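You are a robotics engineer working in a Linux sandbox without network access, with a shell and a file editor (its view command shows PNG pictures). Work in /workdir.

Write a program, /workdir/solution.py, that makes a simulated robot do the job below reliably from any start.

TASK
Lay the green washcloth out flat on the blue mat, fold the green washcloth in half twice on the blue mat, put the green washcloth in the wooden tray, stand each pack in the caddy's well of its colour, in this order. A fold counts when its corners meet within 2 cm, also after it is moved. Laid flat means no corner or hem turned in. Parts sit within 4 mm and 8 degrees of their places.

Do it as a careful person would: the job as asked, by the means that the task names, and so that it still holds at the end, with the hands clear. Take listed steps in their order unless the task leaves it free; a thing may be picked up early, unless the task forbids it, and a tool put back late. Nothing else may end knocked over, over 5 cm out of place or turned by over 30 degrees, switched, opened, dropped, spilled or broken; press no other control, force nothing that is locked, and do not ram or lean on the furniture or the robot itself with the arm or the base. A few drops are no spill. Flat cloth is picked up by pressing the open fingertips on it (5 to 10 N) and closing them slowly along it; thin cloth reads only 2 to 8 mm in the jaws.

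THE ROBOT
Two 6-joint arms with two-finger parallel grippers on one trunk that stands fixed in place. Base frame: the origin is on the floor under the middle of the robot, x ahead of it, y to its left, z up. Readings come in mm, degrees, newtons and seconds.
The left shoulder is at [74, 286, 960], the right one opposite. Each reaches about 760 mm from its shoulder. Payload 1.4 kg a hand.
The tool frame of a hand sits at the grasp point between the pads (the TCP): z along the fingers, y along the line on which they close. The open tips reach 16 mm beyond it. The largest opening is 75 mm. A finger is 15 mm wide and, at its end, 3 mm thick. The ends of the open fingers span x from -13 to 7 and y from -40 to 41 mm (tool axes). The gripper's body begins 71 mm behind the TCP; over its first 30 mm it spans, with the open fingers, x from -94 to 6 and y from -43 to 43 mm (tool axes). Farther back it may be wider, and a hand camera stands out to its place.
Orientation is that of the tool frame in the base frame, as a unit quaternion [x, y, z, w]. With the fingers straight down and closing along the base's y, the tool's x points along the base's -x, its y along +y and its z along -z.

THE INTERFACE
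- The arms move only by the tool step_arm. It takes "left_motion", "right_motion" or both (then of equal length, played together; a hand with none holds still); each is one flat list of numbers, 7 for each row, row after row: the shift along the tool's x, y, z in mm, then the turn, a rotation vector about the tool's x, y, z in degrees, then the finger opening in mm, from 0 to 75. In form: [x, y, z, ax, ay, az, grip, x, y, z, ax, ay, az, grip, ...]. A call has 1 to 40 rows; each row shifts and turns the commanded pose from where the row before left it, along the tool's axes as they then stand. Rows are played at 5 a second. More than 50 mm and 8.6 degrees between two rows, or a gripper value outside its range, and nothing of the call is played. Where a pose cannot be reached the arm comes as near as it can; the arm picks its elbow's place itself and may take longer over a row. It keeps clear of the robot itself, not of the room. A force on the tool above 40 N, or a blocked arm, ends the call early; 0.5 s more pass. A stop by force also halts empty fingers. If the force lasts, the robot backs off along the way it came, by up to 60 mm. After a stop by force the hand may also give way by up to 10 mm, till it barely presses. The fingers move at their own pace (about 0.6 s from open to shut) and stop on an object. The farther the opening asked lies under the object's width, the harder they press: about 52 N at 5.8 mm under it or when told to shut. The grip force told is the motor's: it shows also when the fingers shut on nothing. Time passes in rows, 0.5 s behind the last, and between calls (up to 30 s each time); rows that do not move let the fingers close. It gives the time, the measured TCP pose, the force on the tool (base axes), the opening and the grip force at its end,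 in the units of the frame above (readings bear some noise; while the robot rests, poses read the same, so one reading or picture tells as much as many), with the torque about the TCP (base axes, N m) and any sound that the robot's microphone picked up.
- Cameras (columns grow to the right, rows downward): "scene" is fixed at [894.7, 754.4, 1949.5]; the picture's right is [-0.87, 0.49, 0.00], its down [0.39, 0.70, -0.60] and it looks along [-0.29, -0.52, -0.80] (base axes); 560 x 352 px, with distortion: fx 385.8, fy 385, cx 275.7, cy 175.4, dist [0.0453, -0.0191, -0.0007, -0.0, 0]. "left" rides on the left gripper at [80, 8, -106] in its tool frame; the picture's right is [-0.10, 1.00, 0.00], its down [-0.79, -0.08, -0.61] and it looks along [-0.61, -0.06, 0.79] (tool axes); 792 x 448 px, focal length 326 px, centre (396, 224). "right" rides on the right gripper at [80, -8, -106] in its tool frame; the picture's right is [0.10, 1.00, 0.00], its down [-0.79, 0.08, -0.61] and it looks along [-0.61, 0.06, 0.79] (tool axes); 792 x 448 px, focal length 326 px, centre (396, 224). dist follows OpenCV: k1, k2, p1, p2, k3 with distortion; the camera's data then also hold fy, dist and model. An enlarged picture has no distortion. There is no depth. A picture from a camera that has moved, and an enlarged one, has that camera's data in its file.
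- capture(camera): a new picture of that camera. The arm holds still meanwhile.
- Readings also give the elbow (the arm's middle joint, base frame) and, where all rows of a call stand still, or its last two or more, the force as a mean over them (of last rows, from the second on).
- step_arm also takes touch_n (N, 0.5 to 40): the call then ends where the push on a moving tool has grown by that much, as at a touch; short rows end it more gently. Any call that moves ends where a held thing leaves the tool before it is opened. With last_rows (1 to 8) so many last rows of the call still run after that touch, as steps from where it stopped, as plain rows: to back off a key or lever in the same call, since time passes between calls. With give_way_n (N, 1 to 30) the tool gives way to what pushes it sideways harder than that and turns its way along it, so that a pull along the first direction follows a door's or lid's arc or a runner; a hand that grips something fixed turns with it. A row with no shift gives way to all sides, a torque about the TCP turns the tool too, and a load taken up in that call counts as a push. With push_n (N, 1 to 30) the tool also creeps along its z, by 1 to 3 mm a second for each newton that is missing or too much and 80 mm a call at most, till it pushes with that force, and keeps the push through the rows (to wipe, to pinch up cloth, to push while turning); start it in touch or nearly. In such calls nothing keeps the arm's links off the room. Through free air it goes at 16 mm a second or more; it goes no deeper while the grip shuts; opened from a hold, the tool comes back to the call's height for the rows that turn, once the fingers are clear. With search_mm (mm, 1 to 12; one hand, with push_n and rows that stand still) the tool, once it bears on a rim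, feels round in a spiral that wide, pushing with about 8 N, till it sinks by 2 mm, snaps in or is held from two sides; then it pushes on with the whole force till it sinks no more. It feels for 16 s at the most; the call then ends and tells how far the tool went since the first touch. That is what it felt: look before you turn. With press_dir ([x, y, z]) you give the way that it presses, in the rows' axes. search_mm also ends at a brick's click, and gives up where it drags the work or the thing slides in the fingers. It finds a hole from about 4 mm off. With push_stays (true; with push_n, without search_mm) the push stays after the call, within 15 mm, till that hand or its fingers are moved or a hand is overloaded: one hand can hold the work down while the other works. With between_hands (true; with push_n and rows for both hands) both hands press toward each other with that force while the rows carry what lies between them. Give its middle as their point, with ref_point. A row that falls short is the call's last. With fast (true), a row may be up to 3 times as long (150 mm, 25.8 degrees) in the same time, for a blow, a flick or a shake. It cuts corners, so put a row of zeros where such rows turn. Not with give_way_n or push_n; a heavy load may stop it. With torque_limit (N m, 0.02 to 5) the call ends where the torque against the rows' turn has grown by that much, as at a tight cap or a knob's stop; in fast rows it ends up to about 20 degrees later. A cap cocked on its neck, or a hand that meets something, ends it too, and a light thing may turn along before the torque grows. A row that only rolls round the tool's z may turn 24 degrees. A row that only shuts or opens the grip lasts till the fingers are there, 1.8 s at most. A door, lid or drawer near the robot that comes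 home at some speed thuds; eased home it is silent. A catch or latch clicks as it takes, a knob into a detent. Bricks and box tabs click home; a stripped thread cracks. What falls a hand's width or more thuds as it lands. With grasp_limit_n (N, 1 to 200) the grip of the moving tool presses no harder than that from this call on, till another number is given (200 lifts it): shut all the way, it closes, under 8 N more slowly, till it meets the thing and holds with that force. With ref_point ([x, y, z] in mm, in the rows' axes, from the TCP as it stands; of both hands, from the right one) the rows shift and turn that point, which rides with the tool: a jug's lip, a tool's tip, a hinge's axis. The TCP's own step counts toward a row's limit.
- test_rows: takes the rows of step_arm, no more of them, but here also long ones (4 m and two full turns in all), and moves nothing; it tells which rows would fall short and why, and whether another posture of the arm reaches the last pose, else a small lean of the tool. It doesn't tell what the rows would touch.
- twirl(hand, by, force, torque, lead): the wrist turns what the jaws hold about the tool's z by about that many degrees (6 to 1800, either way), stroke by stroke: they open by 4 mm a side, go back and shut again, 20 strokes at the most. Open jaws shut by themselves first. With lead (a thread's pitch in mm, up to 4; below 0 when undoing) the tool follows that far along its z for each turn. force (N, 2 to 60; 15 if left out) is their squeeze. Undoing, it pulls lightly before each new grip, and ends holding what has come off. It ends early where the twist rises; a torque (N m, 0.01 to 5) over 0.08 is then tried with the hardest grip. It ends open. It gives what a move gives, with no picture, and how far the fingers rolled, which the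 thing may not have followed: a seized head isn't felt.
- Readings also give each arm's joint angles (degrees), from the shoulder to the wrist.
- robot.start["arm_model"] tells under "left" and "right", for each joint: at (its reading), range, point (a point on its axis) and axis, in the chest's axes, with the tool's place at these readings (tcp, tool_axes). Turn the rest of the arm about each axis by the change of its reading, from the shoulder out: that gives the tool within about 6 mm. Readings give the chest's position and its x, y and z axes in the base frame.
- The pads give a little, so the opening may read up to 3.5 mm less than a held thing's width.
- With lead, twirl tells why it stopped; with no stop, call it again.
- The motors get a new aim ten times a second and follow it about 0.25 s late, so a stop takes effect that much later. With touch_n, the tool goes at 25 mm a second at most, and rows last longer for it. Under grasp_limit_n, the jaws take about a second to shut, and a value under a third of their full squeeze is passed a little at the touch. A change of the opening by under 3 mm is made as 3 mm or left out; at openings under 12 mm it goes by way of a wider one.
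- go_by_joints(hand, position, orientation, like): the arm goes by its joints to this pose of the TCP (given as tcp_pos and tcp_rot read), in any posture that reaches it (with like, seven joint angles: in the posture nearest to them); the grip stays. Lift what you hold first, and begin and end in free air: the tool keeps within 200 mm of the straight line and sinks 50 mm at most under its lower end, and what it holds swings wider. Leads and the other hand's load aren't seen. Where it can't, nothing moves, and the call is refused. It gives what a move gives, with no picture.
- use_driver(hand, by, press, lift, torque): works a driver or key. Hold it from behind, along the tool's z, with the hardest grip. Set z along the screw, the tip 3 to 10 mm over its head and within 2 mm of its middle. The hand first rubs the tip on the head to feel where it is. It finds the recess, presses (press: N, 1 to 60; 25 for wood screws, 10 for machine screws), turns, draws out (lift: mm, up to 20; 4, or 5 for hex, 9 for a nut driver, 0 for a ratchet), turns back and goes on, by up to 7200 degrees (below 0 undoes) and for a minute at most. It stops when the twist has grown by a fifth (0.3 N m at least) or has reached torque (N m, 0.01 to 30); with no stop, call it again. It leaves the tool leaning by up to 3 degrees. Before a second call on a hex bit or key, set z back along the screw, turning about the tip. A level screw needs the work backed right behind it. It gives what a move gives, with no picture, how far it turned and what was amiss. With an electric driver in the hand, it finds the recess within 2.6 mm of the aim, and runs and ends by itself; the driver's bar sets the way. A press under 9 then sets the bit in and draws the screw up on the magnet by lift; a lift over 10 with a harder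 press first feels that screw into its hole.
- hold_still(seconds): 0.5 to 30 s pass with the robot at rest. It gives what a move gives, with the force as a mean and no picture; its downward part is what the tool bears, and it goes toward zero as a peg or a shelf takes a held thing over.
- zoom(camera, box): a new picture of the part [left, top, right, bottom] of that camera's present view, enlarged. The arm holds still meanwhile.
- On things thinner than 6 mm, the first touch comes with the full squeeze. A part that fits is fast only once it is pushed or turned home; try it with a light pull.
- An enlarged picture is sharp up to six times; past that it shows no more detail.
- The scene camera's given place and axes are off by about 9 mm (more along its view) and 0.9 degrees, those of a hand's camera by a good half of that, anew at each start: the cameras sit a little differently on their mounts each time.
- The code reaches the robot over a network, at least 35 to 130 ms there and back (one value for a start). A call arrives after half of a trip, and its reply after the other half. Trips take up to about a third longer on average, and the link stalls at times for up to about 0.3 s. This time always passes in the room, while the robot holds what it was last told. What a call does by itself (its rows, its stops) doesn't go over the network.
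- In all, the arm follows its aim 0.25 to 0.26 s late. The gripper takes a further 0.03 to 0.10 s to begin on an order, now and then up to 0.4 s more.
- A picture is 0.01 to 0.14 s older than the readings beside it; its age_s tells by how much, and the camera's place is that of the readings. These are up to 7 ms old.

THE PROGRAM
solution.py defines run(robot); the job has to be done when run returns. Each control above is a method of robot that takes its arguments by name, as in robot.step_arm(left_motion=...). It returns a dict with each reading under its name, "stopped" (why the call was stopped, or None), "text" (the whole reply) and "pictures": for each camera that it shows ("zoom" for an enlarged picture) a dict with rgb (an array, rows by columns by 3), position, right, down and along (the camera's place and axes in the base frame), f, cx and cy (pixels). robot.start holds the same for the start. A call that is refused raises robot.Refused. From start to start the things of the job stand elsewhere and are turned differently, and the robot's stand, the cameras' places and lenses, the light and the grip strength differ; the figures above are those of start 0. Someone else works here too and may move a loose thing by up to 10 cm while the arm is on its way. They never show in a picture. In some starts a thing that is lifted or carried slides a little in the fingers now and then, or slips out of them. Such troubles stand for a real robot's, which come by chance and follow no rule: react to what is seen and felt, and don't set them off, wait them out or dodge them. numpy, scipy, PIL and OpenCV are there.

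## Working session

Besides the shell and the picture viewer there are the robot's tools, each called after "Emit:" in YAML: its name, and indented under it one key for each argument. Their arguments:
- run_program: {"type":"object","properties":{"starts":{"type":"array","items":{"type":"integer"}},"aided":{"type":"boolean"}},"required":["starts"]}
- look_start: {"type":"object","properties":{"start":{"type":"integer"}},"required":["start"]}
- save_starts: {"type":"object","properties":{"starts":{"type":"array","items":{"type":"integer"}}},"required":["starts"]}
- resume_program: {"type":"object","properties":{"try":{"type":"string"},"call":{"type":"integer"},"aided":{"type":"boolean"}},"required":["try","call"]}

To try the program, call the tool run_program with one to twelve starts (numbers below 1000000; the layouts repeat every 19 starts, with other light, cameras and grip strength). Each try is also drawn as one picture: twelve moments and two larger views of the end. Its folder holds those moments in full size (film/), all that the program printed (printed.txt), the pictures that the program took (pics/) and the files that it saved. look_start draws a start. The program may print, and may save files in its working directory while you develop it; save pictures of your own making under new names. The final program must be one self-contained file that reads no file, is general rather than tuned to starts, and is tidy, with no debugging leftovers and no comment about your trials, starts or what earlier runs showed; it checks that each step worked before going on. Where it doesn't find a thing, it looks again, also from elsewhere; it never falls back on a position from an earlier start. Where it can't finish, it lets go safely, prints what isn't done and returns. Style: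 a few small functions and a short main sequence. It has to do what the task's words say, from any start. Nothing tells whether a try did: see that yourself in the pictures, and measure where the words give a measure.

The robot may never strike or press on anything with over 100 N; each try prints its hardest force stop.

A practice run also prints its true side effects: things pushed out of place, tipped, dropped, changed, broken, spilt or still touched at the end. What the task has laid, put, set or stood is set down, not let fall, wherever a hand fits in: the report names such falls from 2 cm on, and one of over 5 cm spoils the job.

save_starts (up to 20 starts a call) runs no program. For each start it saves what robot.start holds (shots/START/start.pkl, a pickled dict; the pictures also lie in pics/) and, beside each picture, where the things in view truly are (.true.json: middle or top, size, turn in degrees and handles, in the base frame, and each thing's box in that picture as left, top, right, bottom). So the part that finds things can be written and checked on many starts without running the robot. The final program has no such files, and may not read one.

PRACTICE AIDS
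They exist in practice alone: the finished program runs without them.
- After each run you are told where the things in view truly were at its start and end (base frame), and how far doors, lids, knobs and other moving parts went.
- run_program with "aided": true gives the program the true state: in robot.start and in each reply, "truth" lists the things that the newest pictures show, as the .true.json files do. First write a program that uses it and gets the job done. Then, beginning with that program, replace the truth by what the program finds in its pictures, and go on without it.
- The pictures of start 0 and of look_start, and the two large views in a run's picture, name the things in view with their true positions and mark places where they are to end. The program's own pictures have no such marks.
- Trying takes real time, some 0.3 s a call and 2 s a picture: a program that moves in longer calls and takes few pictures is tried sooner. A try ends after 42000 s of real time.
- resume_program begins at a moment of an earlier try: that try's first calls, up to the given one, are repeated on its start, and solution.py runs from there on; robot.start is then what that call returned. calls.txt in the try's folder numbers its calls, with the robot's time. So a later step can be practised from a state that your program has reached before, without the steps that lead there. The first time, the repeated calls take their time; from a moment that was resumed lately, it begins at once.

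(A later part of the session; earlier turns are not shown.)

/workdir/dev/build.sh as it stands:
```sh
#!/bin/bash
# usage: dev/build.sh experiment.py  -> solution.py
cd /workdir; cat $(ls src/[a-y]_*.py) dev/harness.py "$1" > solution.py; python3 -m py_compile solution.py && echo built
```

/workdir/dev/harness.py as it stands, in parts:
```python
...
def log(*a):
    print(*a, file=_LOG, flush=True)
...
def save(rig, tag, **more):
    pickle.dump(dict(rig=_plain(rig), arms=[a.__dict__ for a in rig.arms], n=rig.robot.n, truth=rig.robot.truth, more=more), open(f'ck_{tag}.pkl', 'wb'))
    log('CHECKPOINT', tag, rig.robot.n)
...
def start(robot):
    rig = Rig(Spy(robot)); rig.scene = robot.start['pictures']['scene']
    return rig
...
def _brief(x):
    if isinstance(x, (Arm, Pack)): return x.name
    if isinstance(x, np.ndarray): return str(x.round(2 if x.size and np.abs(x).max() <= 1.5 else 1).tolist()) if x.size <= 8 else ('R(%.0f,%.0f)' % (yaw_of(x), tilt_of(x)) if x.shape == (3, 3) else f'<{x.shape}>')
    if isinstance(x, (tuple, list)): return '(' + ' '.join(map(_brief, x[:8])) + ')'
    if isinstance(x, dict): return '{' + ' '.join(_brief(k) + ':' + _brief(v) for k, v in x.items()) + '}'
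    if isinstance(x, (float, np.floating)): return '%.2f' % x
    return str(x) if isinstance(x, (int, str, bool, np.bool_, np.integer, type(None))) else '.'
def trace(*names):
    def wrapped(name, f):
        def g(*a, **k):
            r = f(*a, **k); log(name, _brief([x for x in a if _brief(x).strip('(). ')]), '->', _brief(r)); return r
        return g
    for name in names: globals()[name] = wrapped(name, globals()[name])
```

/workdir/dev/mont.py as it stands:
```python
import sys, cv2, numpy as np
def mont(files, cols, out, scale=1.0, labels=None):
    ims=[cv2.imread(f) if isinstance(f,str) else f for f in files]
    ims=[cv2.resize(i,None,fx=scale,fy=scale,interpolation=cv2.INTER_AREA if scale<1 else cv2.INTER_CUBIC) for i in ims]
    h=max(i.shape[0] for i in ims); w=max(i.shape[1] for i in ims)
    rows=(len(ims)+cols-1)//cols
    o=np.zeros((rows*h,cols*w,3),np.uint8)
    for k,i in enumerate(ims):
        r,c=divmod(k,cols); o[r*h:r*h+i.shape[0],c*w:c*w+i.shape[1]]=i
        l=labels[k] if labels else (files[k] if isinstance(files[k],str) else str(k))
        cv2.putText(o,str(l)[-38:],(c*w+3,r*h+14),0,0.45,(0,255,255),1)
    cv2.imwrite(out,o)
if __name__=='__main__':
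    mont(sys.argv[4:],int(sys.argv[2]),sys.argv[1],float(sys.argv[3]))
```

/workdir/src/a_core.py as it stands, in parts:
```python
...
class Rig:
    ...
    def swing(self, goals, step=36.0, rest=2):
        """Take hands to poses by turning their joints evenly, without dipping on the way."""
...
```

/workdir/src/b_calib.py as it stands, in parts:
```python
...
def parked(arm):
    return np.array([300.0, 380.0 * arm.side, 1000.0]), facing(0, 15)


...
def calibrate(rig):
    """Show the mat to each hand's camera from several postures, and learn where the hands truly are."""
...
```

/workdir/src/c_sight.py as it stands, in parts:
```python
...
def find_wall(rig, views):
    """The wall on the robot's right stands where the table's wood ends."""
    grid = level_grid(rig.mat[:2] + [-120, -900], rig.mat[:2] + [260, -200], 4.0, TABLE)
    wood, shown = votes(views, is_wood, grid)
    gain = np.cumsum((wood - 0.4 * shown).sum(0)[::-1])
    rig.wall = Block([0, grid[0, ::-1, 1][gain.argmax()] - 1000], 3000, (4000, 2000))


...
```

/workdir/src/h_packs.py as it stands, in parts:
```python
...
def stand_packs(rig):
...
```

```bash
cd /workdir && cat > dev/e15.py <<'E'
trace('grasp_pack','refit_hold','wells_shift','into_well','move_pack','next_move','fit_errors')
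_ts=take_stock
def take_stock(rig,packs):
    _ts(rig,packs); log('STOCK',[(p.name,_brief(p.foot),_brief(p.axis) if not p.stands else '') for p in packs]); log('  wells',[_brief(p.well) for p in packs])
def run(robot):
    rig=start(robot)
    try:
        views=calibrate(rig); find_wall(rig,views); log('MAT',rig.mat,'wall',rig.wall.centre[1]+1000-rig.mat[1])
        rig.off=rig.mat[:2]-np.array(rig.robot.truth['blue mat']['top'][:2]); save(rig,'cal')
        stand_packs(rig); rig.swing({rig.right:parked(rig.right)}); print('done')
    except Exception:
        log(traceback.format_exc()); print('EXC')
E
dev/build.sh dev/e15.py
```

```text
built
```

Emit:
run_program:
  starts: [0,3]
  aided: true

```text
start 0: the program ran to its end; ended at 592 s after 308 calls; force stops 0; side effects: none; picture: runs/020_start0/film.png
truly, at the start (base frame, mm): green washcloth middle [509.0, 242.0, 756.0], its own corners [[581.0, 235.0, 762.0], [576.0, 175.0, 744.0], [522.0, 122.0, 750.0], [416.0, 325.0, 744.0]], 42% lying open; blue mat top [578.0, -100.0, 741.0], turned -90.0 degrees; towel basket top [782.0, 207.0, 745.0], turned -103.0 degrees; baby shampoo bottle middle [371.0, -461.0, 795.0], turned 174.0 degrees; hair rinse bottle middle [669.0, -570.0, 790.0], turned -144.0 degrees; curl spray can middle [480.0, -338.0, 792.0], turned 32.0 degrees; hair butter jar middle [407.0, -554.0, 767.0], turned -141.0 degrees; scalp oil bottle middle [413.0, -333.0, 775.0], turned -147.0 degrees; hair foam bottle middle [460.0, -412.0, 782.0], turned -41.0 degrees
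truly, at the end (base frame, mm): green washcloth middle [509.0, 242.0, 756.0], its own corners [[581.0, 235.0, 762.0], [576.0, 175.0, 744.0], [522.0, 122.0, 750.0], [416.0, 325.0, 744.0]], 42% lying open; blue mat top [578.0, -100.0, 741.0], turned -90.0 degrees; towel basket top [782.0, 207.0, 745.0], turned -103.0 degrees; baby shampoo bottle middle [758.0, -351.0, 775.0], turned -20.0 degrees; hair rinse bottle middle [692.0, -414.0, 795.0], turned -100.0 degrees; curl spray can middle [691.0, -477.0, 797.0], turned 35.0 degrees; hair butter jar middle [407.0, -554.0, 767.0], turned -141.0 degrees; scalp oil bottle middle [622.0, -413.0, 780.0], turned -167.0 degrees; hair foam bottle middle [626.0, -480.0, 787.0], turned -44.0 degrees; white hair wash caddy middle [652.0, -414.0, 755.0], turned -90.0 degrees; yellow toddler t-shirt middle [597.0, 541.0, 760.0], its own corners (two of the hem, then the upper outer ends) [[552.0, 563.0, 741.0], [584.0, 559.0, 742.0], [535.0, 572.0, 743.0], [627.0, 488.0, 741.0]], the middle of its top edge [604.0, 611.0, 742.0], 28% lying open
EXC

start 3: the program ran to its end; ended at 733 s after 429 calls; force stops 0; side effects: none; picture: runs/020_start3/film.png
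truly, at the start (base frame, mm): green washcloth middle [453.0, 415.0, 755.0], its own corners [[533.0, 416.0, 765.0], [523.0, 341.0, 743.0], [454.0, 293.0, 743.0], [347.0, 500.0, 744.0]], 46% lying open; blue mat top [528.0, 50.0, 741.0], turned -90.0 degrees; towel basket top [742.0, 369.0, 745.0], turned -102.0 degrees; baby shampoo bottle middle [441.0, -255.0, 795.0], turned -49.0 degrees; hair rinse bottle middle [472.0, -399.0, 790.0], turned 119.0 degrees; curl spray can middle [412.0, -330.0, 792.0], turned 169.0 degrees; hair butter jar middle [332.0, -356.0, 767.0], turned -20.0 degrees; scalp oil bottle middle [394.0, -392.0, 775.0], turned -177.0 degrees; hair foam bottle middle [351.0, -229.0, 782.0], turned 165.0 degrees; white hair wash caddy middle [588.0, -260.0, 755.0], turned -90.0 degrees
truly, at the end (base frame, mm): green washcloth middle [453.0, 415.0, 755.0], its own corners [[533.0, 416.0, 765.0], [523.0, 341.0, 743.0], [454.0, 293.0, 743.0], [347.0, 500.0, 744.0]], 46% lying open; blue mat top [528.0, 50.0, 741.0], turned -90.0 degrees; towel basket top [742.0, 369.0, 745.0], turned -102.0 degrees; baby shampoo bottle middle [695.0, -198.0, 760.0], turned -75.0 degrees; hair rinse bottle middle [657.0, -258.0, 772.0], turned -66.0 degrees; curl spray can middle [712.0, -328.0, 756.0], turned 99.0 degrees; hair butter jar middle [523.0, -199.0, 772.0], turned 2.0 degrees; scalp oil bottle middle [524.0, -265.0, 780.0], turned 103.0 degrees; hair foam bottle middle [527.0, -328.0, 787.0], turned 102.0 degrees; white hair wash caddy middle [553.0, -263.0, 755.0], turned -87.0 degrees
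EXC
```

```bash
cd /workdir; grep -n "MAT\|STOCK" runs/020_start0/log.txt | head -3; awk '/STOCK/{f=1} f' runs/020_start0/log.txt | head -75 | cut -c1-250; tail -12 runs/020_start0/log.txt | cut -c1-200
```

```text
34:MAT [582.  -99.1   0.2] wall -516.0000000000001
44:STOCK [('yellow', '[378.9, -461.7, 740.0]', ''), ('teal', '[674.7, -568.4, 740.0]', ''), ('purple', '[487.9, -338.3, 740.0]', ''), ('orange', '[415.1, -554.8, 740.0]', ''), ('green', '[418.9, -334.8, 740.0]', ''), ('red', '[467.1, -412.1, 740.0]', '')]
71:STOCK [('yellow', '[378.9, -462.2, 740.0]', ''), ('teal', '[666.1, -565.8, 740.0]', ''), ('purple', '[487.8, -339.1, 740.0]', ''), ('orange', '[415.0, -555.1, 740.0]', ''), ('green', '[418.9, -335.5, 740.0]', ''), ('red', '[467.1, -412.8, 740.0]', '')]
STOCK [('yellow', '[378.9, -461.7, 740.0]', ''), ('teal', '[674.7, -568.4, 740.0]', ''), ('purple', '[487.9, -338.3, 740.0]', ''), ('orange', '[415.1, -554.8, 740.0]', ''), ('green', '[418.9, -334.8, 740.0]', ''), ('red', '[467.1, -412.1, 740.0]', ''
  wells ['[684.5, -346.1]', '[686.0, -410.8]', '[685.6, -473.7]', '[616.5, -346.3]', '[618.3, -411.0]', '[616.9, -474.4]']
next_move ((yellow teal purple orange green red)) -> (teal 53.00 ([674.7, -568.4, 822.0] R(-54,56)) ([686.0, -410.8, 826.0] R(-10,56)))
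  #40 t=72.9 rt=5.9 step_arm 18  r:[670.6, -570.0, 910.6] F[1.3, -0.6, 0.5] w52.7
  #41 t=74.1 rt=0.8 step_arm 3  r:[670.4, -570.1, 911.1] F[2.0, -1.0, 0.1] w52.7
  #42 t=74.1 rt=0.7 capture  {'camera': 'right'}
  #43 t=75.7 rt=0.8 step_arm 4  r:[664.0, -565.1, 869.2] F[-0.3, 0.4, 0.1] w52.7
  #44 t=75.7 rt=0.8 capture  {'camera': 'right'}
  #45 t=78.0 rt=1.2 step_arm 8  r:[666.5, -567.0, 826.1] F[-2.7, 1.4, 1.3] w52.7
  #46 t=79.2 rt=0.8 step_arm 3  r:[668.7, -567.4, 827.8] F[2.1, -1.1, 0.7] w52.7
  #47 t=80.5 rt=0.7 step_arm 3  r:[668.2, -567.0, 827.3] F[-1.8, 0.3, -0.3] w52.7
  #48 t=82.9 rt=1.7 step_arm 5 {'grasp_limit_n': 22.0} r:[667.4, -567.3, 826.0] F[-0.4, -0.5, -0.3] w33.0
  #49 t=82.9 rt=0.7 capture  {'camera': 'right'}
grasp_pack (teal 53.00 ([674.7, -568.4, 822.0] R(-54,56))) -> ([61.8, -0.0, 55.5] [-0.83, 0.0, -0.56])
  #50 t=85.1 rt=1.5 step_arm 8  r:[667.1, -565.3, 904.0] F[-1.4, 0.6, -0.1] w11.6 stopped in row 5 (right hand): the held thing left the tool; the commanded pose is now the measured one
  #51 t=86.9 rt=1.1 step_arm 5 {'grasp_limit_n': 200} r:[666.9, -565.9, 903.9] F[-0.5, 0.5, 0.1] w44.2
  #52 t=88.1 rt=0.7 step_arm 3  r:[665.1, -565.0, 916.4] F[-1.2, 0.4, 0.6] w44.2
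move_pack ((yellow teal purple orange green red) teal 53.00 ([674.7, -568.4, 822.0] R(-54,56)) ([686.0, -410.8, 826.0] R(-10,56))) -> False
  #53 t=88.9 rt=0.5 go_by_joints  {'hand': 'right', 'position': [667.2526405700686, -563.4556481911135, 928.3898724047635], 'orientation': [0.3884415650874254, 0.7847475267802886, -0.22005905849228527, 0.42995171880124006]}
  #54 t=92.1 rt=1.9 step_arm 13  r:[427.7, -311.8, 997.1] F[-1.9, 0.3, -0.9] w0.0
  #55 t=92.1 rt=0.7 capture  {'camera': 'right'}
  #56 t=97.3 rt=2.7 step_arm 22  r:[344.7, -475.8, 1007.9] F[-0.3, -0.1, 0.2] w0.0
  #57 t=97.3 rt=0.8 capture  {'camera': 'right'}
  #58 t=99.4 rt=1.2 step_arm 7  r:[491.0, -480.4, 987.9] F[-0.2, -0.5, 0.7] w0.0
  #59 t=99.4 rt=0.6 capture  {'camera': 'right'}
  #60 t=103.6 rt=2.4 step_arm 17  r:[524.9, -253.1, 984.4] F[-1.5, -0.3, -1.1] w0.0
  #61 t=103.6 rt=0.6 capture  {'camera': 'right'}
STOCK [('yellow', '[378.9, -462.2, 740.0]', ''), ('teal', '[666.1, -565.8, 740.0]', ''), ('purple', '[487.8, -339.1, 740.0]', ''), ('orange', '[415.0, -555.1, 740.0]', ''), ('green', '[418.9, -335.5, 740.0]', ''), ('red', '[467.1, -412.8, 740.0]', ''
  wells ['[684.8, -347.1]', '[686.0, -411.8]', '[685.2, -474.6]', '[616.7, -347.1]', '[618.3, -411.5]', '[616.8, -475.2]']
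next_move ((yellow teal purple orange green red)) -> (teal 53.00 ([666.1, -565.8, 822.0] R(-54,56)) ([686.0, -411.8, 826.0] R(-10,56)))
  #62 t=113.8 rt=5.5 step_arm 13  r:[659.4, -566.8, 904.0] F[0.9, 0.1, -0.5] w53.0
  #63 t=115.0 rt=0.9 step_arm 3  r:[660.3, -567.0, 903.8] F[-3.6, 1.3, -0.5] w53.0
  #64 t=115.0 rt=0.5 capture  {'camera': 'right'}
  #65 t=116.6 rt=0.8 step_arm 4  r:[661.4, -568.3, 880.2] F[-1.8, 1.1, -0.2] w53.0
  #66 t=116.6 rt=0.5 capture  {'camera': 'right'}
  #67 t=119.2 rt=1.4 step_arm 9  r:[657.6, -563.6, 824.8] F[2.4, -0.5, 1.1] w53.0
  #68 t=121.6 rt=1.8 step_arm 5 {'grasp_limit_n': 22.0} r:[657.5, -564.0, 824.5] F[0.5, -0.5, 0.4] w33.0
  #69 t=121.6 rt=0.6 capture  {'camera': 'right'}
grasp_pack (teal 53.00 ([666.1, -565.8, 822.0] R(-54,56))) -> ([61.3, 0.5, 55.2] [-0.83, 0.0, -0.56])
  #70 t=123.9 rt=2.1 step_arm 8  r:[653.1, -559.9, 942.5] F[-1.2, 1.9, -1.1] w33.0
  #71 t=126.3 rt=2.4 step_arm 9  r:[678.7, -410.1, 944.1] F[3.4, -0.5, -0.4] w33.0
  #72 t=128.7 rt=2.2 step_arm 8  r:[667.3, -410.0, 877.9] F[-1.2, 0.3, -1.8] w33.0
  #73 t=129.9 rt=1.3 step_arm 3  r:[667.9, -410.7, 878.8] F[-0.6, 0.0, -0.6] w33.0
  #74 t=131.1 rt=1.1 step_arm 3  r:[668.4, -411.4, 880.1] F[1.5, -0.9, 0.4] w33.0
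  #75 t=131.1 rt=0.5 capture  {'camera': 'right'}
refit_hold (teal ([61.3, 0.5, 55.2] [-0.83, 0.0, -0.56])) -> ([64.0, 0.5, 52.7] [-0.85, 0.0, -0.52])
wells_shift ((yellow teal purple orange green red) teal) -> [-5.2, 1.3]
  #76 t=133.4 rt=2.0 step_arm 5  r:[664.1, -411.1, 853.6] F[0.6, -0.3, -1.1] w32.6
  #77 t=134.7 rt=1.1 step_arm 3  r:[664.3, -410.2, 853.5] F[-0.6, 0.3, -1.1] w32.6
  #78 t=135.9 rt=1.1 step_arm 3  r:[664.7, -410.7, 853.9] F[0.5, -1.0, -0.6] w32.6
  #79 t=135.9 rt=0.6 capture  {'camera': 'right'}
refit_hold (teal ([64.0, 0.5, 52.7] [-0.85, 0.0, -0.52])) -> ([64.0, 0.5, 52.7] [-0.85, 0.0, -0.52])
wells_shift ((yellow teal purple orange green red) teal) -> [-1.05, 1.2]
  #80 t=137.3 rt=1.3 step_arm 3  r:[664.8, -409.5, 853.6] F[1.3, -0.5, 0.3] w32.6
  #81 t=138.5 rt=1.1 step_arm 3  r:[664.8, -409.3, 853.4] F[0.1, 0.3, -0.9] w32.6
  #82 t=139.7 rt=1.1 step_arm 3  r:[664.5, -410.4, 853.3] F[-1.3, 0.0, 0.3] w32.6
  #83 t=139.7 rt=0.6 capture  {'camera': 'right'}
refit_hold (teal ([64.0, 0.5, 52.7] [-0.85, 0.0, -0.52])) -> ([64.0, 0.5, 52.7] [-0.85, 0.0, -0.52])
wells_shift ((yellow teal purple orange green red) teal) -> [0.75, 0.0]
  #84 t=141.1 rt=1.3 step_arm 3  r:[665.0, -409.7, 853.9] F[0.8, 0.0, -0.7] w32.6
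  #85 t=142.4 rt=1.2 step_arm 3  r:[665.1, -409.6, 853.9] F[-1.6, -0.4, -1.3] w32.6
  #86 t=143.6 rt=1.1 step_arm 3  r:[665.6, -408.3, 854.3] F[1.6, -0.5, -0.6] w32.6
  #87 t=143.6 rt=0.6 capture  {'camera': 'right'}
refit_hold (teal ([64.0, 0.5, 52.7] [-0.85, 0.0, -0.52])) -> ([64.0, 0.5, 52.7] [-0.85, 0.0, -0.52])
wells_shift ((yellow teal purple orange green red) teal) -> [0.3, 0.75]
  #88 t=145.8 rt=2.2 step_arm 7  r:[671.2, -408.6, 852.8] F[0.0, -0.3, 1.4] w32.6
  #89 t=166.6 rt=22.1 step_arm 3 {'push_n': 8, 'search_mm': 6, 'press_dir': [0.8635747503522097, -0.005243457284055816, 0.5041935706748244]} r:[685.5, -412.1, 824.1] F[-1.8, -0.5, 7.0] w33.0 the right tool went since the first touch: [6.0, 1.2, -0.5]
into_well ((yellow teal purple orange green red) teal ([61.3, 0.5, 55.2] [-0.83, 0.0, -0.56]) R(-10,56)) -> True
  #90 t=168.6 rt=2.0 step_arm 5 {'grasp_limit_n': 200} r:[665.1, -408.0, 781.4] F[-0.1, 0.2, 1.7] w44.2
  #91 t=170.6 rt=1.5 step_arm 7  r:[669.2, -407.3, 842.7] F[-0.1, -0.1, -0.4] w44.2
move_pack ((yellow teal purple orange green red) teal 53.00 ([666.1, -565.8, 822.0] R(-54,56)) ([686.0, -411.8, 826.0] R(-10,56))) -> True
next_move ((yellow teal purple orange green red)) -> (purple 49.00 ([487.8, -339.1, 814.0] R(-5,42)) ([680.0, -471.4, 818.0] R(-0,42)))
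  #92 t=171.6 rt=0.5 go_by_joints  {'hand': 'right', 'position': [669.1761186939398, -407.30719895773973, 842.715599134757], 'orientation': [0.07003217395083734, 0.8693589062330476, -0.04465437642604807, 0.48715148920125406]}
  #93 t=174.0 rt=1.4 step_arm 9  r:[485.5, -340.2, 902.1] F[-0.7, -1.4, 0.8] w49.3
  #94 t=175.2 rt=0.7 step_arm 3  r:[484.5, -339.4, 901.5] F[-0.9, 0.8, 0.0] w49.3
grasp_pack (orange 63.00 ([414.8, -554.8, 788.0] R(-51,56))) -> None
  #307 t=590.7 rt=0.8 step_arm 5 {'grasp_limit_n': 200} r:[410.0, -555.6, 903.0] F[0.0, 0.4, 0.0] w63.2
  #308 t=591.9 rt=0.7 step_arm 3  r:[410.6, -556.7, 927.1] F[-0.3, -0.1, -0.6] w63.2
move_pack ((yellow teal purple orange green red) orange 63.00 ([414.8, -554.8, 788.0] R(-51,56)) ([629.6, -350.8, 792.0] R(-5,56))) -> False
Traceback (most recent call last):
  File "solution.py", line 1269, in run
    stand_packs(rig); rig.swing({rig.right:parked(rig.right)}); print('done')
    ~~~~~~~~~~~^^^^^
  File "solution.py", line 1186, in stand_packs
    raise GiveUp('not in their wells: ' + ', '.join(p.name for p in packs if p.well is None or not p.seated))
<run_path>.GiveUp: not in their wells: yellow, orange
```

View /workdir/runs/020_start0/film.png

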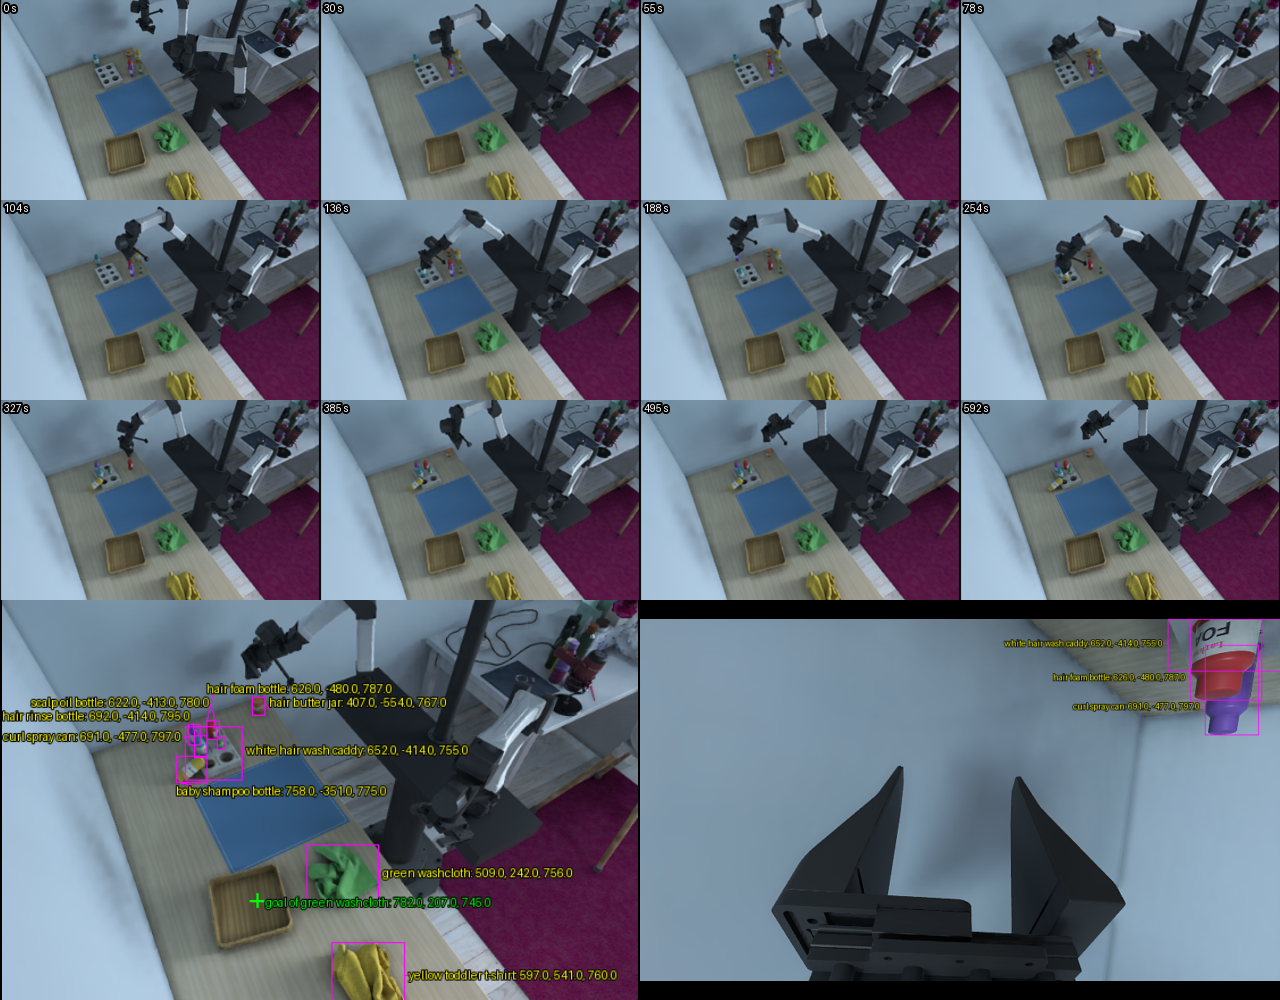

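```bash
cd /workdir && for s in 0 3; do echo == $s; grep -v "capture\|go_by\|^move_pack\|  wells" runs/020_start$s/log.txt | awk '/STOCK/{f=1} f' | grep -B1 -A0 "into_well\|search\|next_move\|left the tool" | sed 's/rt=[0-9.]* step_arm//; s/((yellow teal purple orange green red))* *//; s/.press_dir.: [^}]*//' | cut -c1-170 | grep -v "^--" | head -52; done; ls runs/020_start0/pics | grep png | tr '\n' ' ' | cut -c1-600
```

```text
== 0
STOCK [('yellow', '[378.9, -461.7, 740.0]', ''), ('teal', '[674.7, -568.4, 740.0]', ''), ('purple', '[487.9, -338.3, 740.0]', ''), ('orange', '[415.1, -554.8, 740.0]', ''
next_move -> (teal 53.00 ([674.7, -568.4, 822.0] R(-54,56)) ([686.0, -410.8, 826.0] R(-10,56)))
grasp_pack (teal 53.00 ([674.7, -568.4, 822.0] R(-54,56))) -> ([61.8, -0.0, 55.5] [-0.83, 0.0, -0.56])
  #50 t=85.1  8  r:[667.1, -565.3, 904.0] F[-1.4, 0.6, -0.1] w11.6 stopped in row 5 (right hand): the held thing left the tool; the commanded pose is now the measured one
STOCK [('yellow', '[378.9, -462.2, 740.0]', ''), ('teal', '[666.1, -565.8, 740.0]', ''), ('purple', '[487.8, -339.1, 740.0]', ''), ('orange', '[415.0, -555.1, 740.0]', ''
next_move -> (teal 53.00 ([666.1, -565.8, 822.0] R(-54,56)) ([686.0, -411.8, 826.0] R(-10,56)))
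  #88 t=145.8  7  r:[671.2, -408.6, 852.8] F[0.0, -0.3, 1.4] w32.6
  #89 t=166.6  3 {'push_n': 8, 'search_mm': 6, } r:[685.5, -412.1, 824.1] F[-1.8, -0.5, 7.0] w33.0 the right tool went since the first touch: [6.0, 1.2, -0.5]
into_well teal ([61.3, 0.5, 55.2] [-0.83, 0.0, -0.56]) R(-10,56)) -> True
  #91 t=170.6  7  r:[669.2, -407.3, 842.7] F[-0.1, -0.1, -0.4] w44.2
next_move -> (purple 49.00 ([487.8, -339.1, 814.0] R(-5,42)) ([680.0, -471.4, 818.0] R(-0,42)))
  #120 t=207.4  7  r:[689.4, -476.7, 841.3] F[-1.3, 0.5, 0.8] w30.3
  #121 t=228.0  3 {'push_n': 8, 'search_mm': 6, } r:[696.4, -479.2, 815.1] F[0.8, -0.1, 7.4] w30.3 the right tool went since the first touch: [4.6, -0.9, 0.2]
into_well purple ([47.4, 1.6, 56.0] [-0.67, -0.0, -0.74]) R(-0,42)) -> True
  #123 t=231.9  7  r:[674.0, -475.3, 843.7] F[-1.1, -0.5, -0.8] w39.8
next_move -> (yellow 58.00 ([378.9, -462.2, 819.0] R(-27,42)) ([687.3, -345.7, 823.0] R(-19,42)))
wells_shift yellow) -> None
into_well yellow ([49.2, 0.2, 61.9] [-0.67, 0.0, -0.74]) R(-19,42)) -> False
STOCK [('yellow', '[809.3, -318.4, 790.0]', '[-0.93, -0.38, 0.0]'), ('teal', '[697.0, -412.6, 744.0]', ''), ('purple', '[695.8, -475.6, 744.0]', ''), ('orange', '[415.2, 
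next_move -> (green 44.00 ([419.1, -335.3, 788.0] R(-6,28)) ([632.0, -414.9, 792.0] R(-26,28)))
  #178 t=320.1  6  r:[621.6, -412.9, 791.2] F[0.6, 0.1, -0.6] w24.8
into_well green ([19.9, 0.4, 42.9] [-0.47, 0.0, -0.88]) R(-26,28)) -> True
  #180 t=324.3  9  r:[619.5, -411.0, 904.8] F[-0.6, -0.2, 0.4] w34.7
next_move -> (red 56.00 ([467.4, -412.3, 797.0] R(-15,28)) ([627.1, -476.5, 801.0] R(-17,28)))
  #210 t=363.6  6  r:[624.7, -479.4, 801.9] F[-3.7, 0.8, 0.1] w36.0
into_well red ([27.6, 2.1, 50.0] [-0.47, -0.0, -0.88]) R(-17,28)) -> True
  #212 t=367.4  8  r:[624.3, -481.3, 902.7] F[2.2, -0.3, -0.2] w47.3
next_move -> (orange 63.00 ([415.2, -554.8, 788.0] R(-51,56)) ([626.3, -348.5, 792.0] R(-5,56)))
STOCK [('yellow', '[810.0, -319.8, 790.0]', '[-0.94, -0.35, 0.0]'), ('teal', '[696.2, -412.3, 744.0]', ''), ('purple', '[695.9, -475.7, 744.0]', ''), ('orange', '[415.6, 
next_move -> (orange 63.00 ([415.6, -554.2, 788.0] R(-51,56)) ([630.1, -350.7, 792.0] R(-5,56)))
STOCK [('yellow', '[810.8, -322.0, 790.0]', '[-0.94, -0.34, 0.0]'), ('teal', '[696.7, -412.6, 744.0]', ''), ('purple', '[696.5, -476.5, 744.0]', ''), ('orange', '[415.2, 
next_move -> (orange 63.00 ([415.2, -554.4, 788.0] R(-51,56)) ([629.9, -350.8, 792.0] R(-5,56)))
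STOCK [('yellow', '[808.8, -318.9, 790.0]', '[-0.93, -0.36, 0.0]'), ('teal', '[696.4, -412.1, 744.0]', ''), ('purple', '[696.1, -475.9, 744.0]', ''), ('orange', '[415.0, 
next_move -> (orange 63.00 ([415.0, -554.2, 788.0] R(-51,56)) ([629.6, -350.8, 792.0] R(-5,56)))
STOCK [('yellow', '[810.3, -322.2, 790.0]', '[-0.95, -0.33, 0.0]'), ('teal', '[696.4, -412.0, 744.0]', ''), ('purple', '[696.4, -476.1, 744.0]', ''), ('orange', '[415.0, 
next_move -> (orange 63.00 ([415.0, -554.2, 788.0] R(-51,56)) ([629.6, -350.5, 792.0] R(-5,56)))
STOCK [('yellow', '[809.7, -319.6, 790.0]', '[-0.93, -0.36, 0.0]'), ('teal', '[696.8, -411.7, 744.0]', ''), ('purple', '[696.6, -476.1, 744.0]', ''), ('orange', '[414.8, 
next_move -> (orange 63.00 ([414.8, -554.0, 788.0] R(-51,56)) ([629.7, -350.4, 792.0] R(-5,56)))
STOCK [('yellow', '[812.1, -326.5, 790.0]', '[-0.96, -0.29, 0.0]'), ('teal', '[696.4, -412.2, 744.0]', ''), ('purple', '[695.7, -476.1, 744.0]', ''), ('orange', '[414.8, 
next_move -> (orange 63.00 ([414.8, -554.4, 788.0] R(-51,56)) ([629.6, -350.9, 792.0] R(-5,56)))
STOCK [('yellow', '[808.8, -318.6, 790.0]', '[-0.93, -0.38, 0.0]'), ('teal', '[695.6, -412.7, 744.0]', ''), ('purple', '[695.5, -476.4, 744.0]', ''), ('orange', '[414.8, 
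next_move -> (orange 63.00 ([414.8, -554.8, 788.0] R(-51,56)) ([629.6, -350.8, 792.0] R(-5,56)))
== 3
STOCK [('yellow', '[458.6, -256.9, 740.0]', ''), ('teal', '[490.3, -398.4, 740.0]', ''), ('purple', '[430.9, -329.5, 740.0]', ''), ('orange', '[350.8, -359.1, 740.0]', ''
next_move -> (purple 49.00 ([430.9, -329.5, 814.0] R(-5,35)) ([647.6, -325.8, 818.0] R(-3,35)))
  #70 t=109.4  6  r:[638.4, -328.0, 827.5] F[-0.1, 0.2, 2.5] w30.0
into_well purple ([41.0, 0.4, 61.9] [-0.58, 0.0, -0.82]) R(-3,35)) -> False
STOCK [('yellow', '[458.6, -256.7, 740.0]', ''), ('teal', '[491.5, -399.0, 740.0]', ''), ('purple', '[734.0, -259.0, 785.5]', '[-0.58, -0.82, 0.0]'), ('orange', '[351.2, 
next_move -> (teal 53.00 ([491.5, -399.0, 810.0] R(2,35)) ([647.2, -261.7, 814.0] R(4,35)))
  #106 t=167.8  6  r:[624.5, -267.3, 805.9] F[-1.4, -0.2, 0.1] w33.1
into_well teal ([37.2, 2.0, 58.2] [-0.57, -0.0, -0.82]) R(4,35)) -> True
  #108 t=171.5  7  r:[621.3, -267.9, 894.2] F[-1.5, -0.9, -0.7] w44.5
next_move -> (yellow 58.00 ([458.6, -256.7, 819.0] R(6,35)) ([637.2, -202.0, 823.0] R(-5,35)))
  #136 t=208.7  7  r:[629.3, -206.8, 838.0] F[-0.8, -0.1, 1.4] w38.2
  #137 t=218.4  3 {'push_n': 8, 'search_mm': 6, } r:[643.5, -208.0, 799.3] F[0.9, 1.4, 1.1] w38.2 the right tool went since the first touch: [-3.9, -2.9, -28.5] stopped i
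into_well yellow ([45.7, 0.8, 63.7] [-0.57, -0.0, -0.82]) R(-5,35)) -> True
  #139 t=222.0  7  r:[641.8, -211.5, 890.6] F[-1.3, -1.3, -1.5] w49.1
next_move -> (green 44.00 ([413.8, -393.5, 788.0] R(-15,21)) ([574.7, -269.7, 792.0] R(3,21)))
wells_shift green) -> None
into_well green ([19.9, 0.5, 43.5] [-0.36, -0.0, -0.93]) R(3,21)) -> False
STOCK [('yellow', '[657.4, -212.4, 760.0]', '[0.96, 0.27, 0.0]'), ('teal', '[619.4, -260.9, 740.0]', ''), ('purple', '[676.0, -336.4, 755.5]', '[0.99, 0.17, 0.0]'), ('ora
next_move -> (teal 53.00 ([619.4, -260.9, 810.0] R(4,28)) ([642.3, -269.1, 814.0] R(3,28)))
wells_shift teal) -> None
into_well teal ([26.3, -4.7, 64.4] [-0.47, -0.0, -0.88]) R(3,28)) -> False
STOCK [('yellow', '[666.7, -208.3, 760.0]', '[0.96, 0.27, 0.0]'), ('teal', '[507.1, -314.9, 787.5]', '[0.83, 0.56, 0.0]'), ('purple', '[780.2, -323.8, 755.5]', '[-1.0, -0
next_move -> (orange 63.00 ([351.0, -358.9, 788.0] R(-11,7)) ([544.3, -201.3, 792.0] R(12,7)))
  #222 t=357.2  6  r:[524.7, -207.3, 790.2] F[-3.3, -0.2, 3.2] w43.3
into_well orange ([4.5, -0.2, 47.1] [-0.12, 0.0, -0.99]) R(12,7)) -> True
  #224 t=361.3  9  r:[527.2, -204.5, 904.7] F[-1.8, -1.1, 0.0] w53.8
next_move -> (red 56.00 ([367.9, -230.3, 809.0] R(13,21)) ([554.8, -331.3, 813.0] R(-49,21)))
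  #253 t=405.0  6  r:[539.9, -333.2, 809.7] F[-2.5, -0.9, -0.4] w35.9
into_well red ([26.1, 0.1, 63.8] [-0.36, 0.0, -0.93]) R(-49,21)) -> True
  #255 t=408.5  7  r:[537.7, -334.5, 900.4] F[-0.5, -0.1, -1.5] w47.2
next_move -> None
STOCK [('yellow', '[657.4, -211.6, 760.0]', '[0.96, 0.27, 0.0]'), ('teal', '[519.0, -327.9, 787.5]', '[0.71, 0.7, 0.0]'), ('purple', '[674.6, -336.7, 755.5]', '[0.98, 0.1
next_move -> (green 42.00 ([511.3, -268.0, 791.0] R(4,40)) ([402.3, -21.9, 783.0] R(-51,50)))
STOCK [('yellow', '[667.0, -206.4, 760.0]', '[0.97, 0.23, 0.0]'), ('teal', '[634.8, -255.9, 787.5]', '[-1.0, -0.08, 0.0]'), ('purple', '[675.1, -336.2, 755.5]', '[0.99, 0
next_move -> (teal 51.00 ([575.0, -260.7, 791.0] R(5,40)) ([402.3, 118.1, 801.0] R(-204,50)))
STOCK [('yellow', '[719.7, -288.6, 760.0]', '[-0.42, 0.91, 0.0]'), ('teal', '[405.5, 118.0, 740.0]', ''), ('purple', '[676.0, -336.6, 755.5]', '[0.99, 0.17, 0.0]'), ('ora
next_move -> (teal 53.00 ([405.5, 118.0, 810.0] R(50,28)) ([620.8, -259.9, 814.0] R(4,28)))
  #336 t=566.1  7  r:[598.2, -266.6, 835.3] F[0.5, -0.1, 1.9] w33.1
  #337 t=575.1  3 {'push_n': 8, 'search_mm': 6, } r:[614.1, -262.0, 816.7] F[2.2, 0.3, 1.0] w33.1 the right tool went since the first touch: [9.0, -1.2, -11.9] stopped in
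into_well teal ([32.1, -0.1, 61.7] [-0.47, 0.0, -0.88]) R(4,28)) -> True
  #339 t=578.6  6  r:[609.9, -264.0, 897.6] F[-0.1, 0.3, -0.6] w44.5
next_move -> (red 56.00 ([554.9, -327.4, 801.0] R(-3,7)) ([550.7, -336.6, 801.0] R(-4,7)))
STOCK [('yellow', '[656.2, -212.2, 760.0]', '[0.96, 0.27, 0.0]'), ('teal', '[721.3, -253.0, 787.5]', '[-1.0, -0.05, 0.0]'), ('purple', '[776.2, -323.5, 755.5]', '[-1.0, -
next_move -> (green 44.00 ([402.5, -18.2, 788.0] R(39,7)) ([543.4, -266.3, 792.0] R(4,7)))
  #381 t=642.5  8  r:[525.9, -267.9, 822.0] F[-0.4, 0.3, 3.9] w24.6
  #382 t=660.2  3 {'push_n': 8, 'search_mm': 6, } r:[531.5, -266.9, 822.0] F[-0.8, 0.2, 9.8] w24.6 the right tool went since the first touch: [6.9, 1.5, -0.1]
into_well green ([9.0, -2.0, 47.1] [-0.12, -0.0, -0.99]) R(4,7)) -> False
STOCK [('yellow', '[766.6, -187.4, 760.0]', '[-0.98, -0.19, 0.0]'), ('teal', '[718.4, -232.7, 787.5]', '[-0.96, -0.3, 0.0]'), ('purple', '[675.5, -335.9, 755.5]', '[0.99,
next_move -> (green 44.00 ([556.5, -259.0, 818.0] R(5,14)) ([544.7, -266.1, 792.0] R(4,14)))
  #419 t=716.2  6  r:[522.1, -269.6, 791.4] F[-1.8, -0.7, 0.1] w25.0
into_well green ([11.2, 0.4, 46.9] [-0.24, -0.0, -0.97]) R(4,14)) -> True
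  #421 t=720.1  9  r:[522.9, -270.3, 904.7] F[-2.4, -0.1, -1.1] w34.7
000_left.png 000_right.png 000_scene.png 005_left.png 007_left.png 009_left.png 012_left.png 014_left.png 015_zoom.png 022_right.png 024_right.png 026_right.png 029_right.png 031_right.png 033_right.png 034_zoom.png 040_right.png 043_right.png 045_right.png 048_right.png 052_right.png 054_right.png 060_right.png 068_right.png 071_right.png 073_right.png 076_right.png 080_right.png 082_right.png 086_right.png 093_right.png 098_right.png 102_right.png 107_right.png 116_right.png 119_right.png 123_right.png 130_right.png 134_right.png 139_right.png 143_right.png 152_right.png 154_right.png 159_ri
```

```bash
cd /workdir && sed -n '/STOCK/,$p' runs/020_start3/log.txt | sed -n 3,45p | sed 's/rt=[0-9.]* step_arm//; s/((yellow teal purple orange green red))* *//' | cut -c1-170; ls runs/020_start3/pics | grep png | tr '\n' ' ' | cut -c1-500; python3 dev/mont.py dev/m1.png 3 0.7 runs/020_start0/pics/{071,073,076,080,086,093,098,102,116,119}_right.png
```

```text
next_move -> (purple 49.00 ([430.9, -329.5, 814.0] R(-5,35)) ([647.6, -325.8, 818.0] R(-3,35)))
  #42 t=71.8  8  r:[417.6, -326.3, 894.2] F[-0.3, -0.3, 0.1] w49.1
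  #43 t=72.9  3  r:[415.9, -326.0, 892.6] F[-1.3, -0.2, -1.5] w49.1
  #44 t=72.9 rt=0.6 capture  {'camera': 'right'}
  #45 t=74.4  4  r:[414.8, -327.4, 865.9] F[0.3, 0.0, 0.3] w49.1
  #46 t=74.4 rt=0.7 capture  {'camera': 'right'}
  #47 t=76.8  9  r:[410.8, -328.3, 799.2] F[0.8, 0.3, -0.8] w49.1
  #48 t=78.0  3  r:[415.3, -328.6, 802.4] F[0.4, -1.5, 0.3] w49.1
  #49 t=80.8  5 {'grasp_limit_n': 22.0} r:[415.3, -329.5, 802.3] F[-0.4, 1.2, 0.1] w30.0
  #50 t=80.8 rt=0.7 capture  {'camera': 'right'}
grasp_pack (purple 49.00 ([430.9, -329.5, 814.0] R(-5,35))) -> ([41.0, 0.4, 61.9] [-0.58, 0.0, -0.82])
  #51 t=83.1  8  r:[411.4, -326.2, 934.9] F[0.7, 0.2, -1.7] w30.0
  #52 t=85.9  11  r:[629.2, -321.4, 934.9] F[-2.8, -0.1, -1.0] w30.0
  #53 t=88.5  8  r:[628.4, -320.8, 866.6] F[2.1, -0.5, -0.9] w30.0
  #54 t=89.8  3  r:[629.0, -323.2, 867.3] F[1.2, 0.0, 0.4] w30.0
  #55 t=91.0  3  r:[629.5, -323.2, 867.6] F[3.2, -0.4, -0.7] w30.0
  #56 t=91.0 rt=0.7 capture  {'camera': 'right'}
refit_hold (purple ([41.0, 0.4, 61.9] [-0.58, 0.0, -0.82])) -> ([41.0, 0.4, 61.9] [-0.58, 0.0, -0.82])
wells_shift purple) -> [-7.9, -6.0]
  #57 t=93.0  5  r:[620.6, -329.4, 835.3] F[-1.7, 0.6, -1.7] w30.0
  #58 t=94.2  3  r:[622.0, -329.2, 835.6] F[0.2, 0.0, -0.5] w30.0
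  #59 t=95.4  3  r:[620.9, -328.4, 835.8] F[-1.5, 0.0, -1.4] w30.0
  #60 t=95.4 rt=0.7 capture  {'camera': 'right'}
refit_hold (purple ([41.0, 0.4, 61.9] [-0.58, 0.0, -0.82])) -> ([41.0, 0.4, 61.9] [-0.58, 0.0, -0.82])
wells_shift purple) -> [0.0, 2.0]
  #61 t=97.3  3  r:[621.3, -327.2, 835.8] F[2.9, -1.0, -1.1] w30.0
  #62 t=98.5  3  r:[622.1, -328.2, 836.5] F[2.4, -0.2, -1.0] w30.0
  #63 t=100.2  3  r:[622.2, -327.1, 836.0] F[-0.7, 0.1, -0.9] w30.0
  #64 t=100.2 rt=0.9 capture  {'camera': 'right'}
refit_hold (purple ([41.0, 0.4, 61.9] [-0.58, 0.0, -0.82])) -> ([41.0, 0.4, 61.9] [-0.58, 0.0, -0.82])
wells_shift purple) -> [0.15, 0.45]
  #65 t=102.1  3  r:[622.1, -328.5, 835.4] F[-2.2, 0.4, -1.3] w30.0
  #66 t=103.5  3  r:[622.7, -328.3, 835.7] F[-0.4, 0.0, -0.6] w30.0
  #67 t=105.0  3  r:[622.3, -326.9, 837.0] F[3.2, -0.2, -0.5] w30.0
  #68 t=105.0 rt=0.8 capture  {'camera': 'right'}
refit_hold (purple ([41.0, 0.4, 61.9] [-0.58, 0.0, -0.82])) -> ([42.9, 0.4, 62.5] [-0.59, 0.0, -0.81])
wells_shift purple) -> [0.15, -0.15]
  #69 t=107.6  7  r:[631.8, -328.9, 830.9] F[-1.1, -0.2, 1.3] w30.0
  #70 t=109.4  6  r:[638.4, -328.0, 827.5] F[-0.1, 0.2, 2.5] w30.0
into_well purple ([41.0, 0.4, 61.9] [-0.58, 0.0, -0.82]) R(-3,35)) -> False
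  #71 t=111.0  5 {'grasp_limit_n': 200} r:[633.9, -328.5, 825.7] F[-0.4, 0.8, 0.5] w39.8
  #72 t=112.9  7  r:[624.5, -328.1, 893.2] F[-0.1, -0.8, -0.3] w39.8
move_pack purple 49.00 ([430.9, -329.5, 814.0] R(-5,35)) ([647.6, -325.8, 818.0] R(-3,35))) -> False
000_left.png 000_right.png 000_scene.png 005_left.png 007_left.png 009_left.png 012_left.png 014_left.png 016_left.png 017_zoom.png 024_right.png 027_right.png 029_right.png 031_right.png 034_right.png 036_right.png 037_zoom.png 042_right.png 045_right.png 047_right.png 050_right.png 054_right.png 056_right.png 061_right.png 069_right.png 074_right.png 079_right.png 083_right.png 091_right.png 093_right.png 096_right.png 098_right.png 102_right.png 104_right.png 110_right.png 117_right.png 121_r
```

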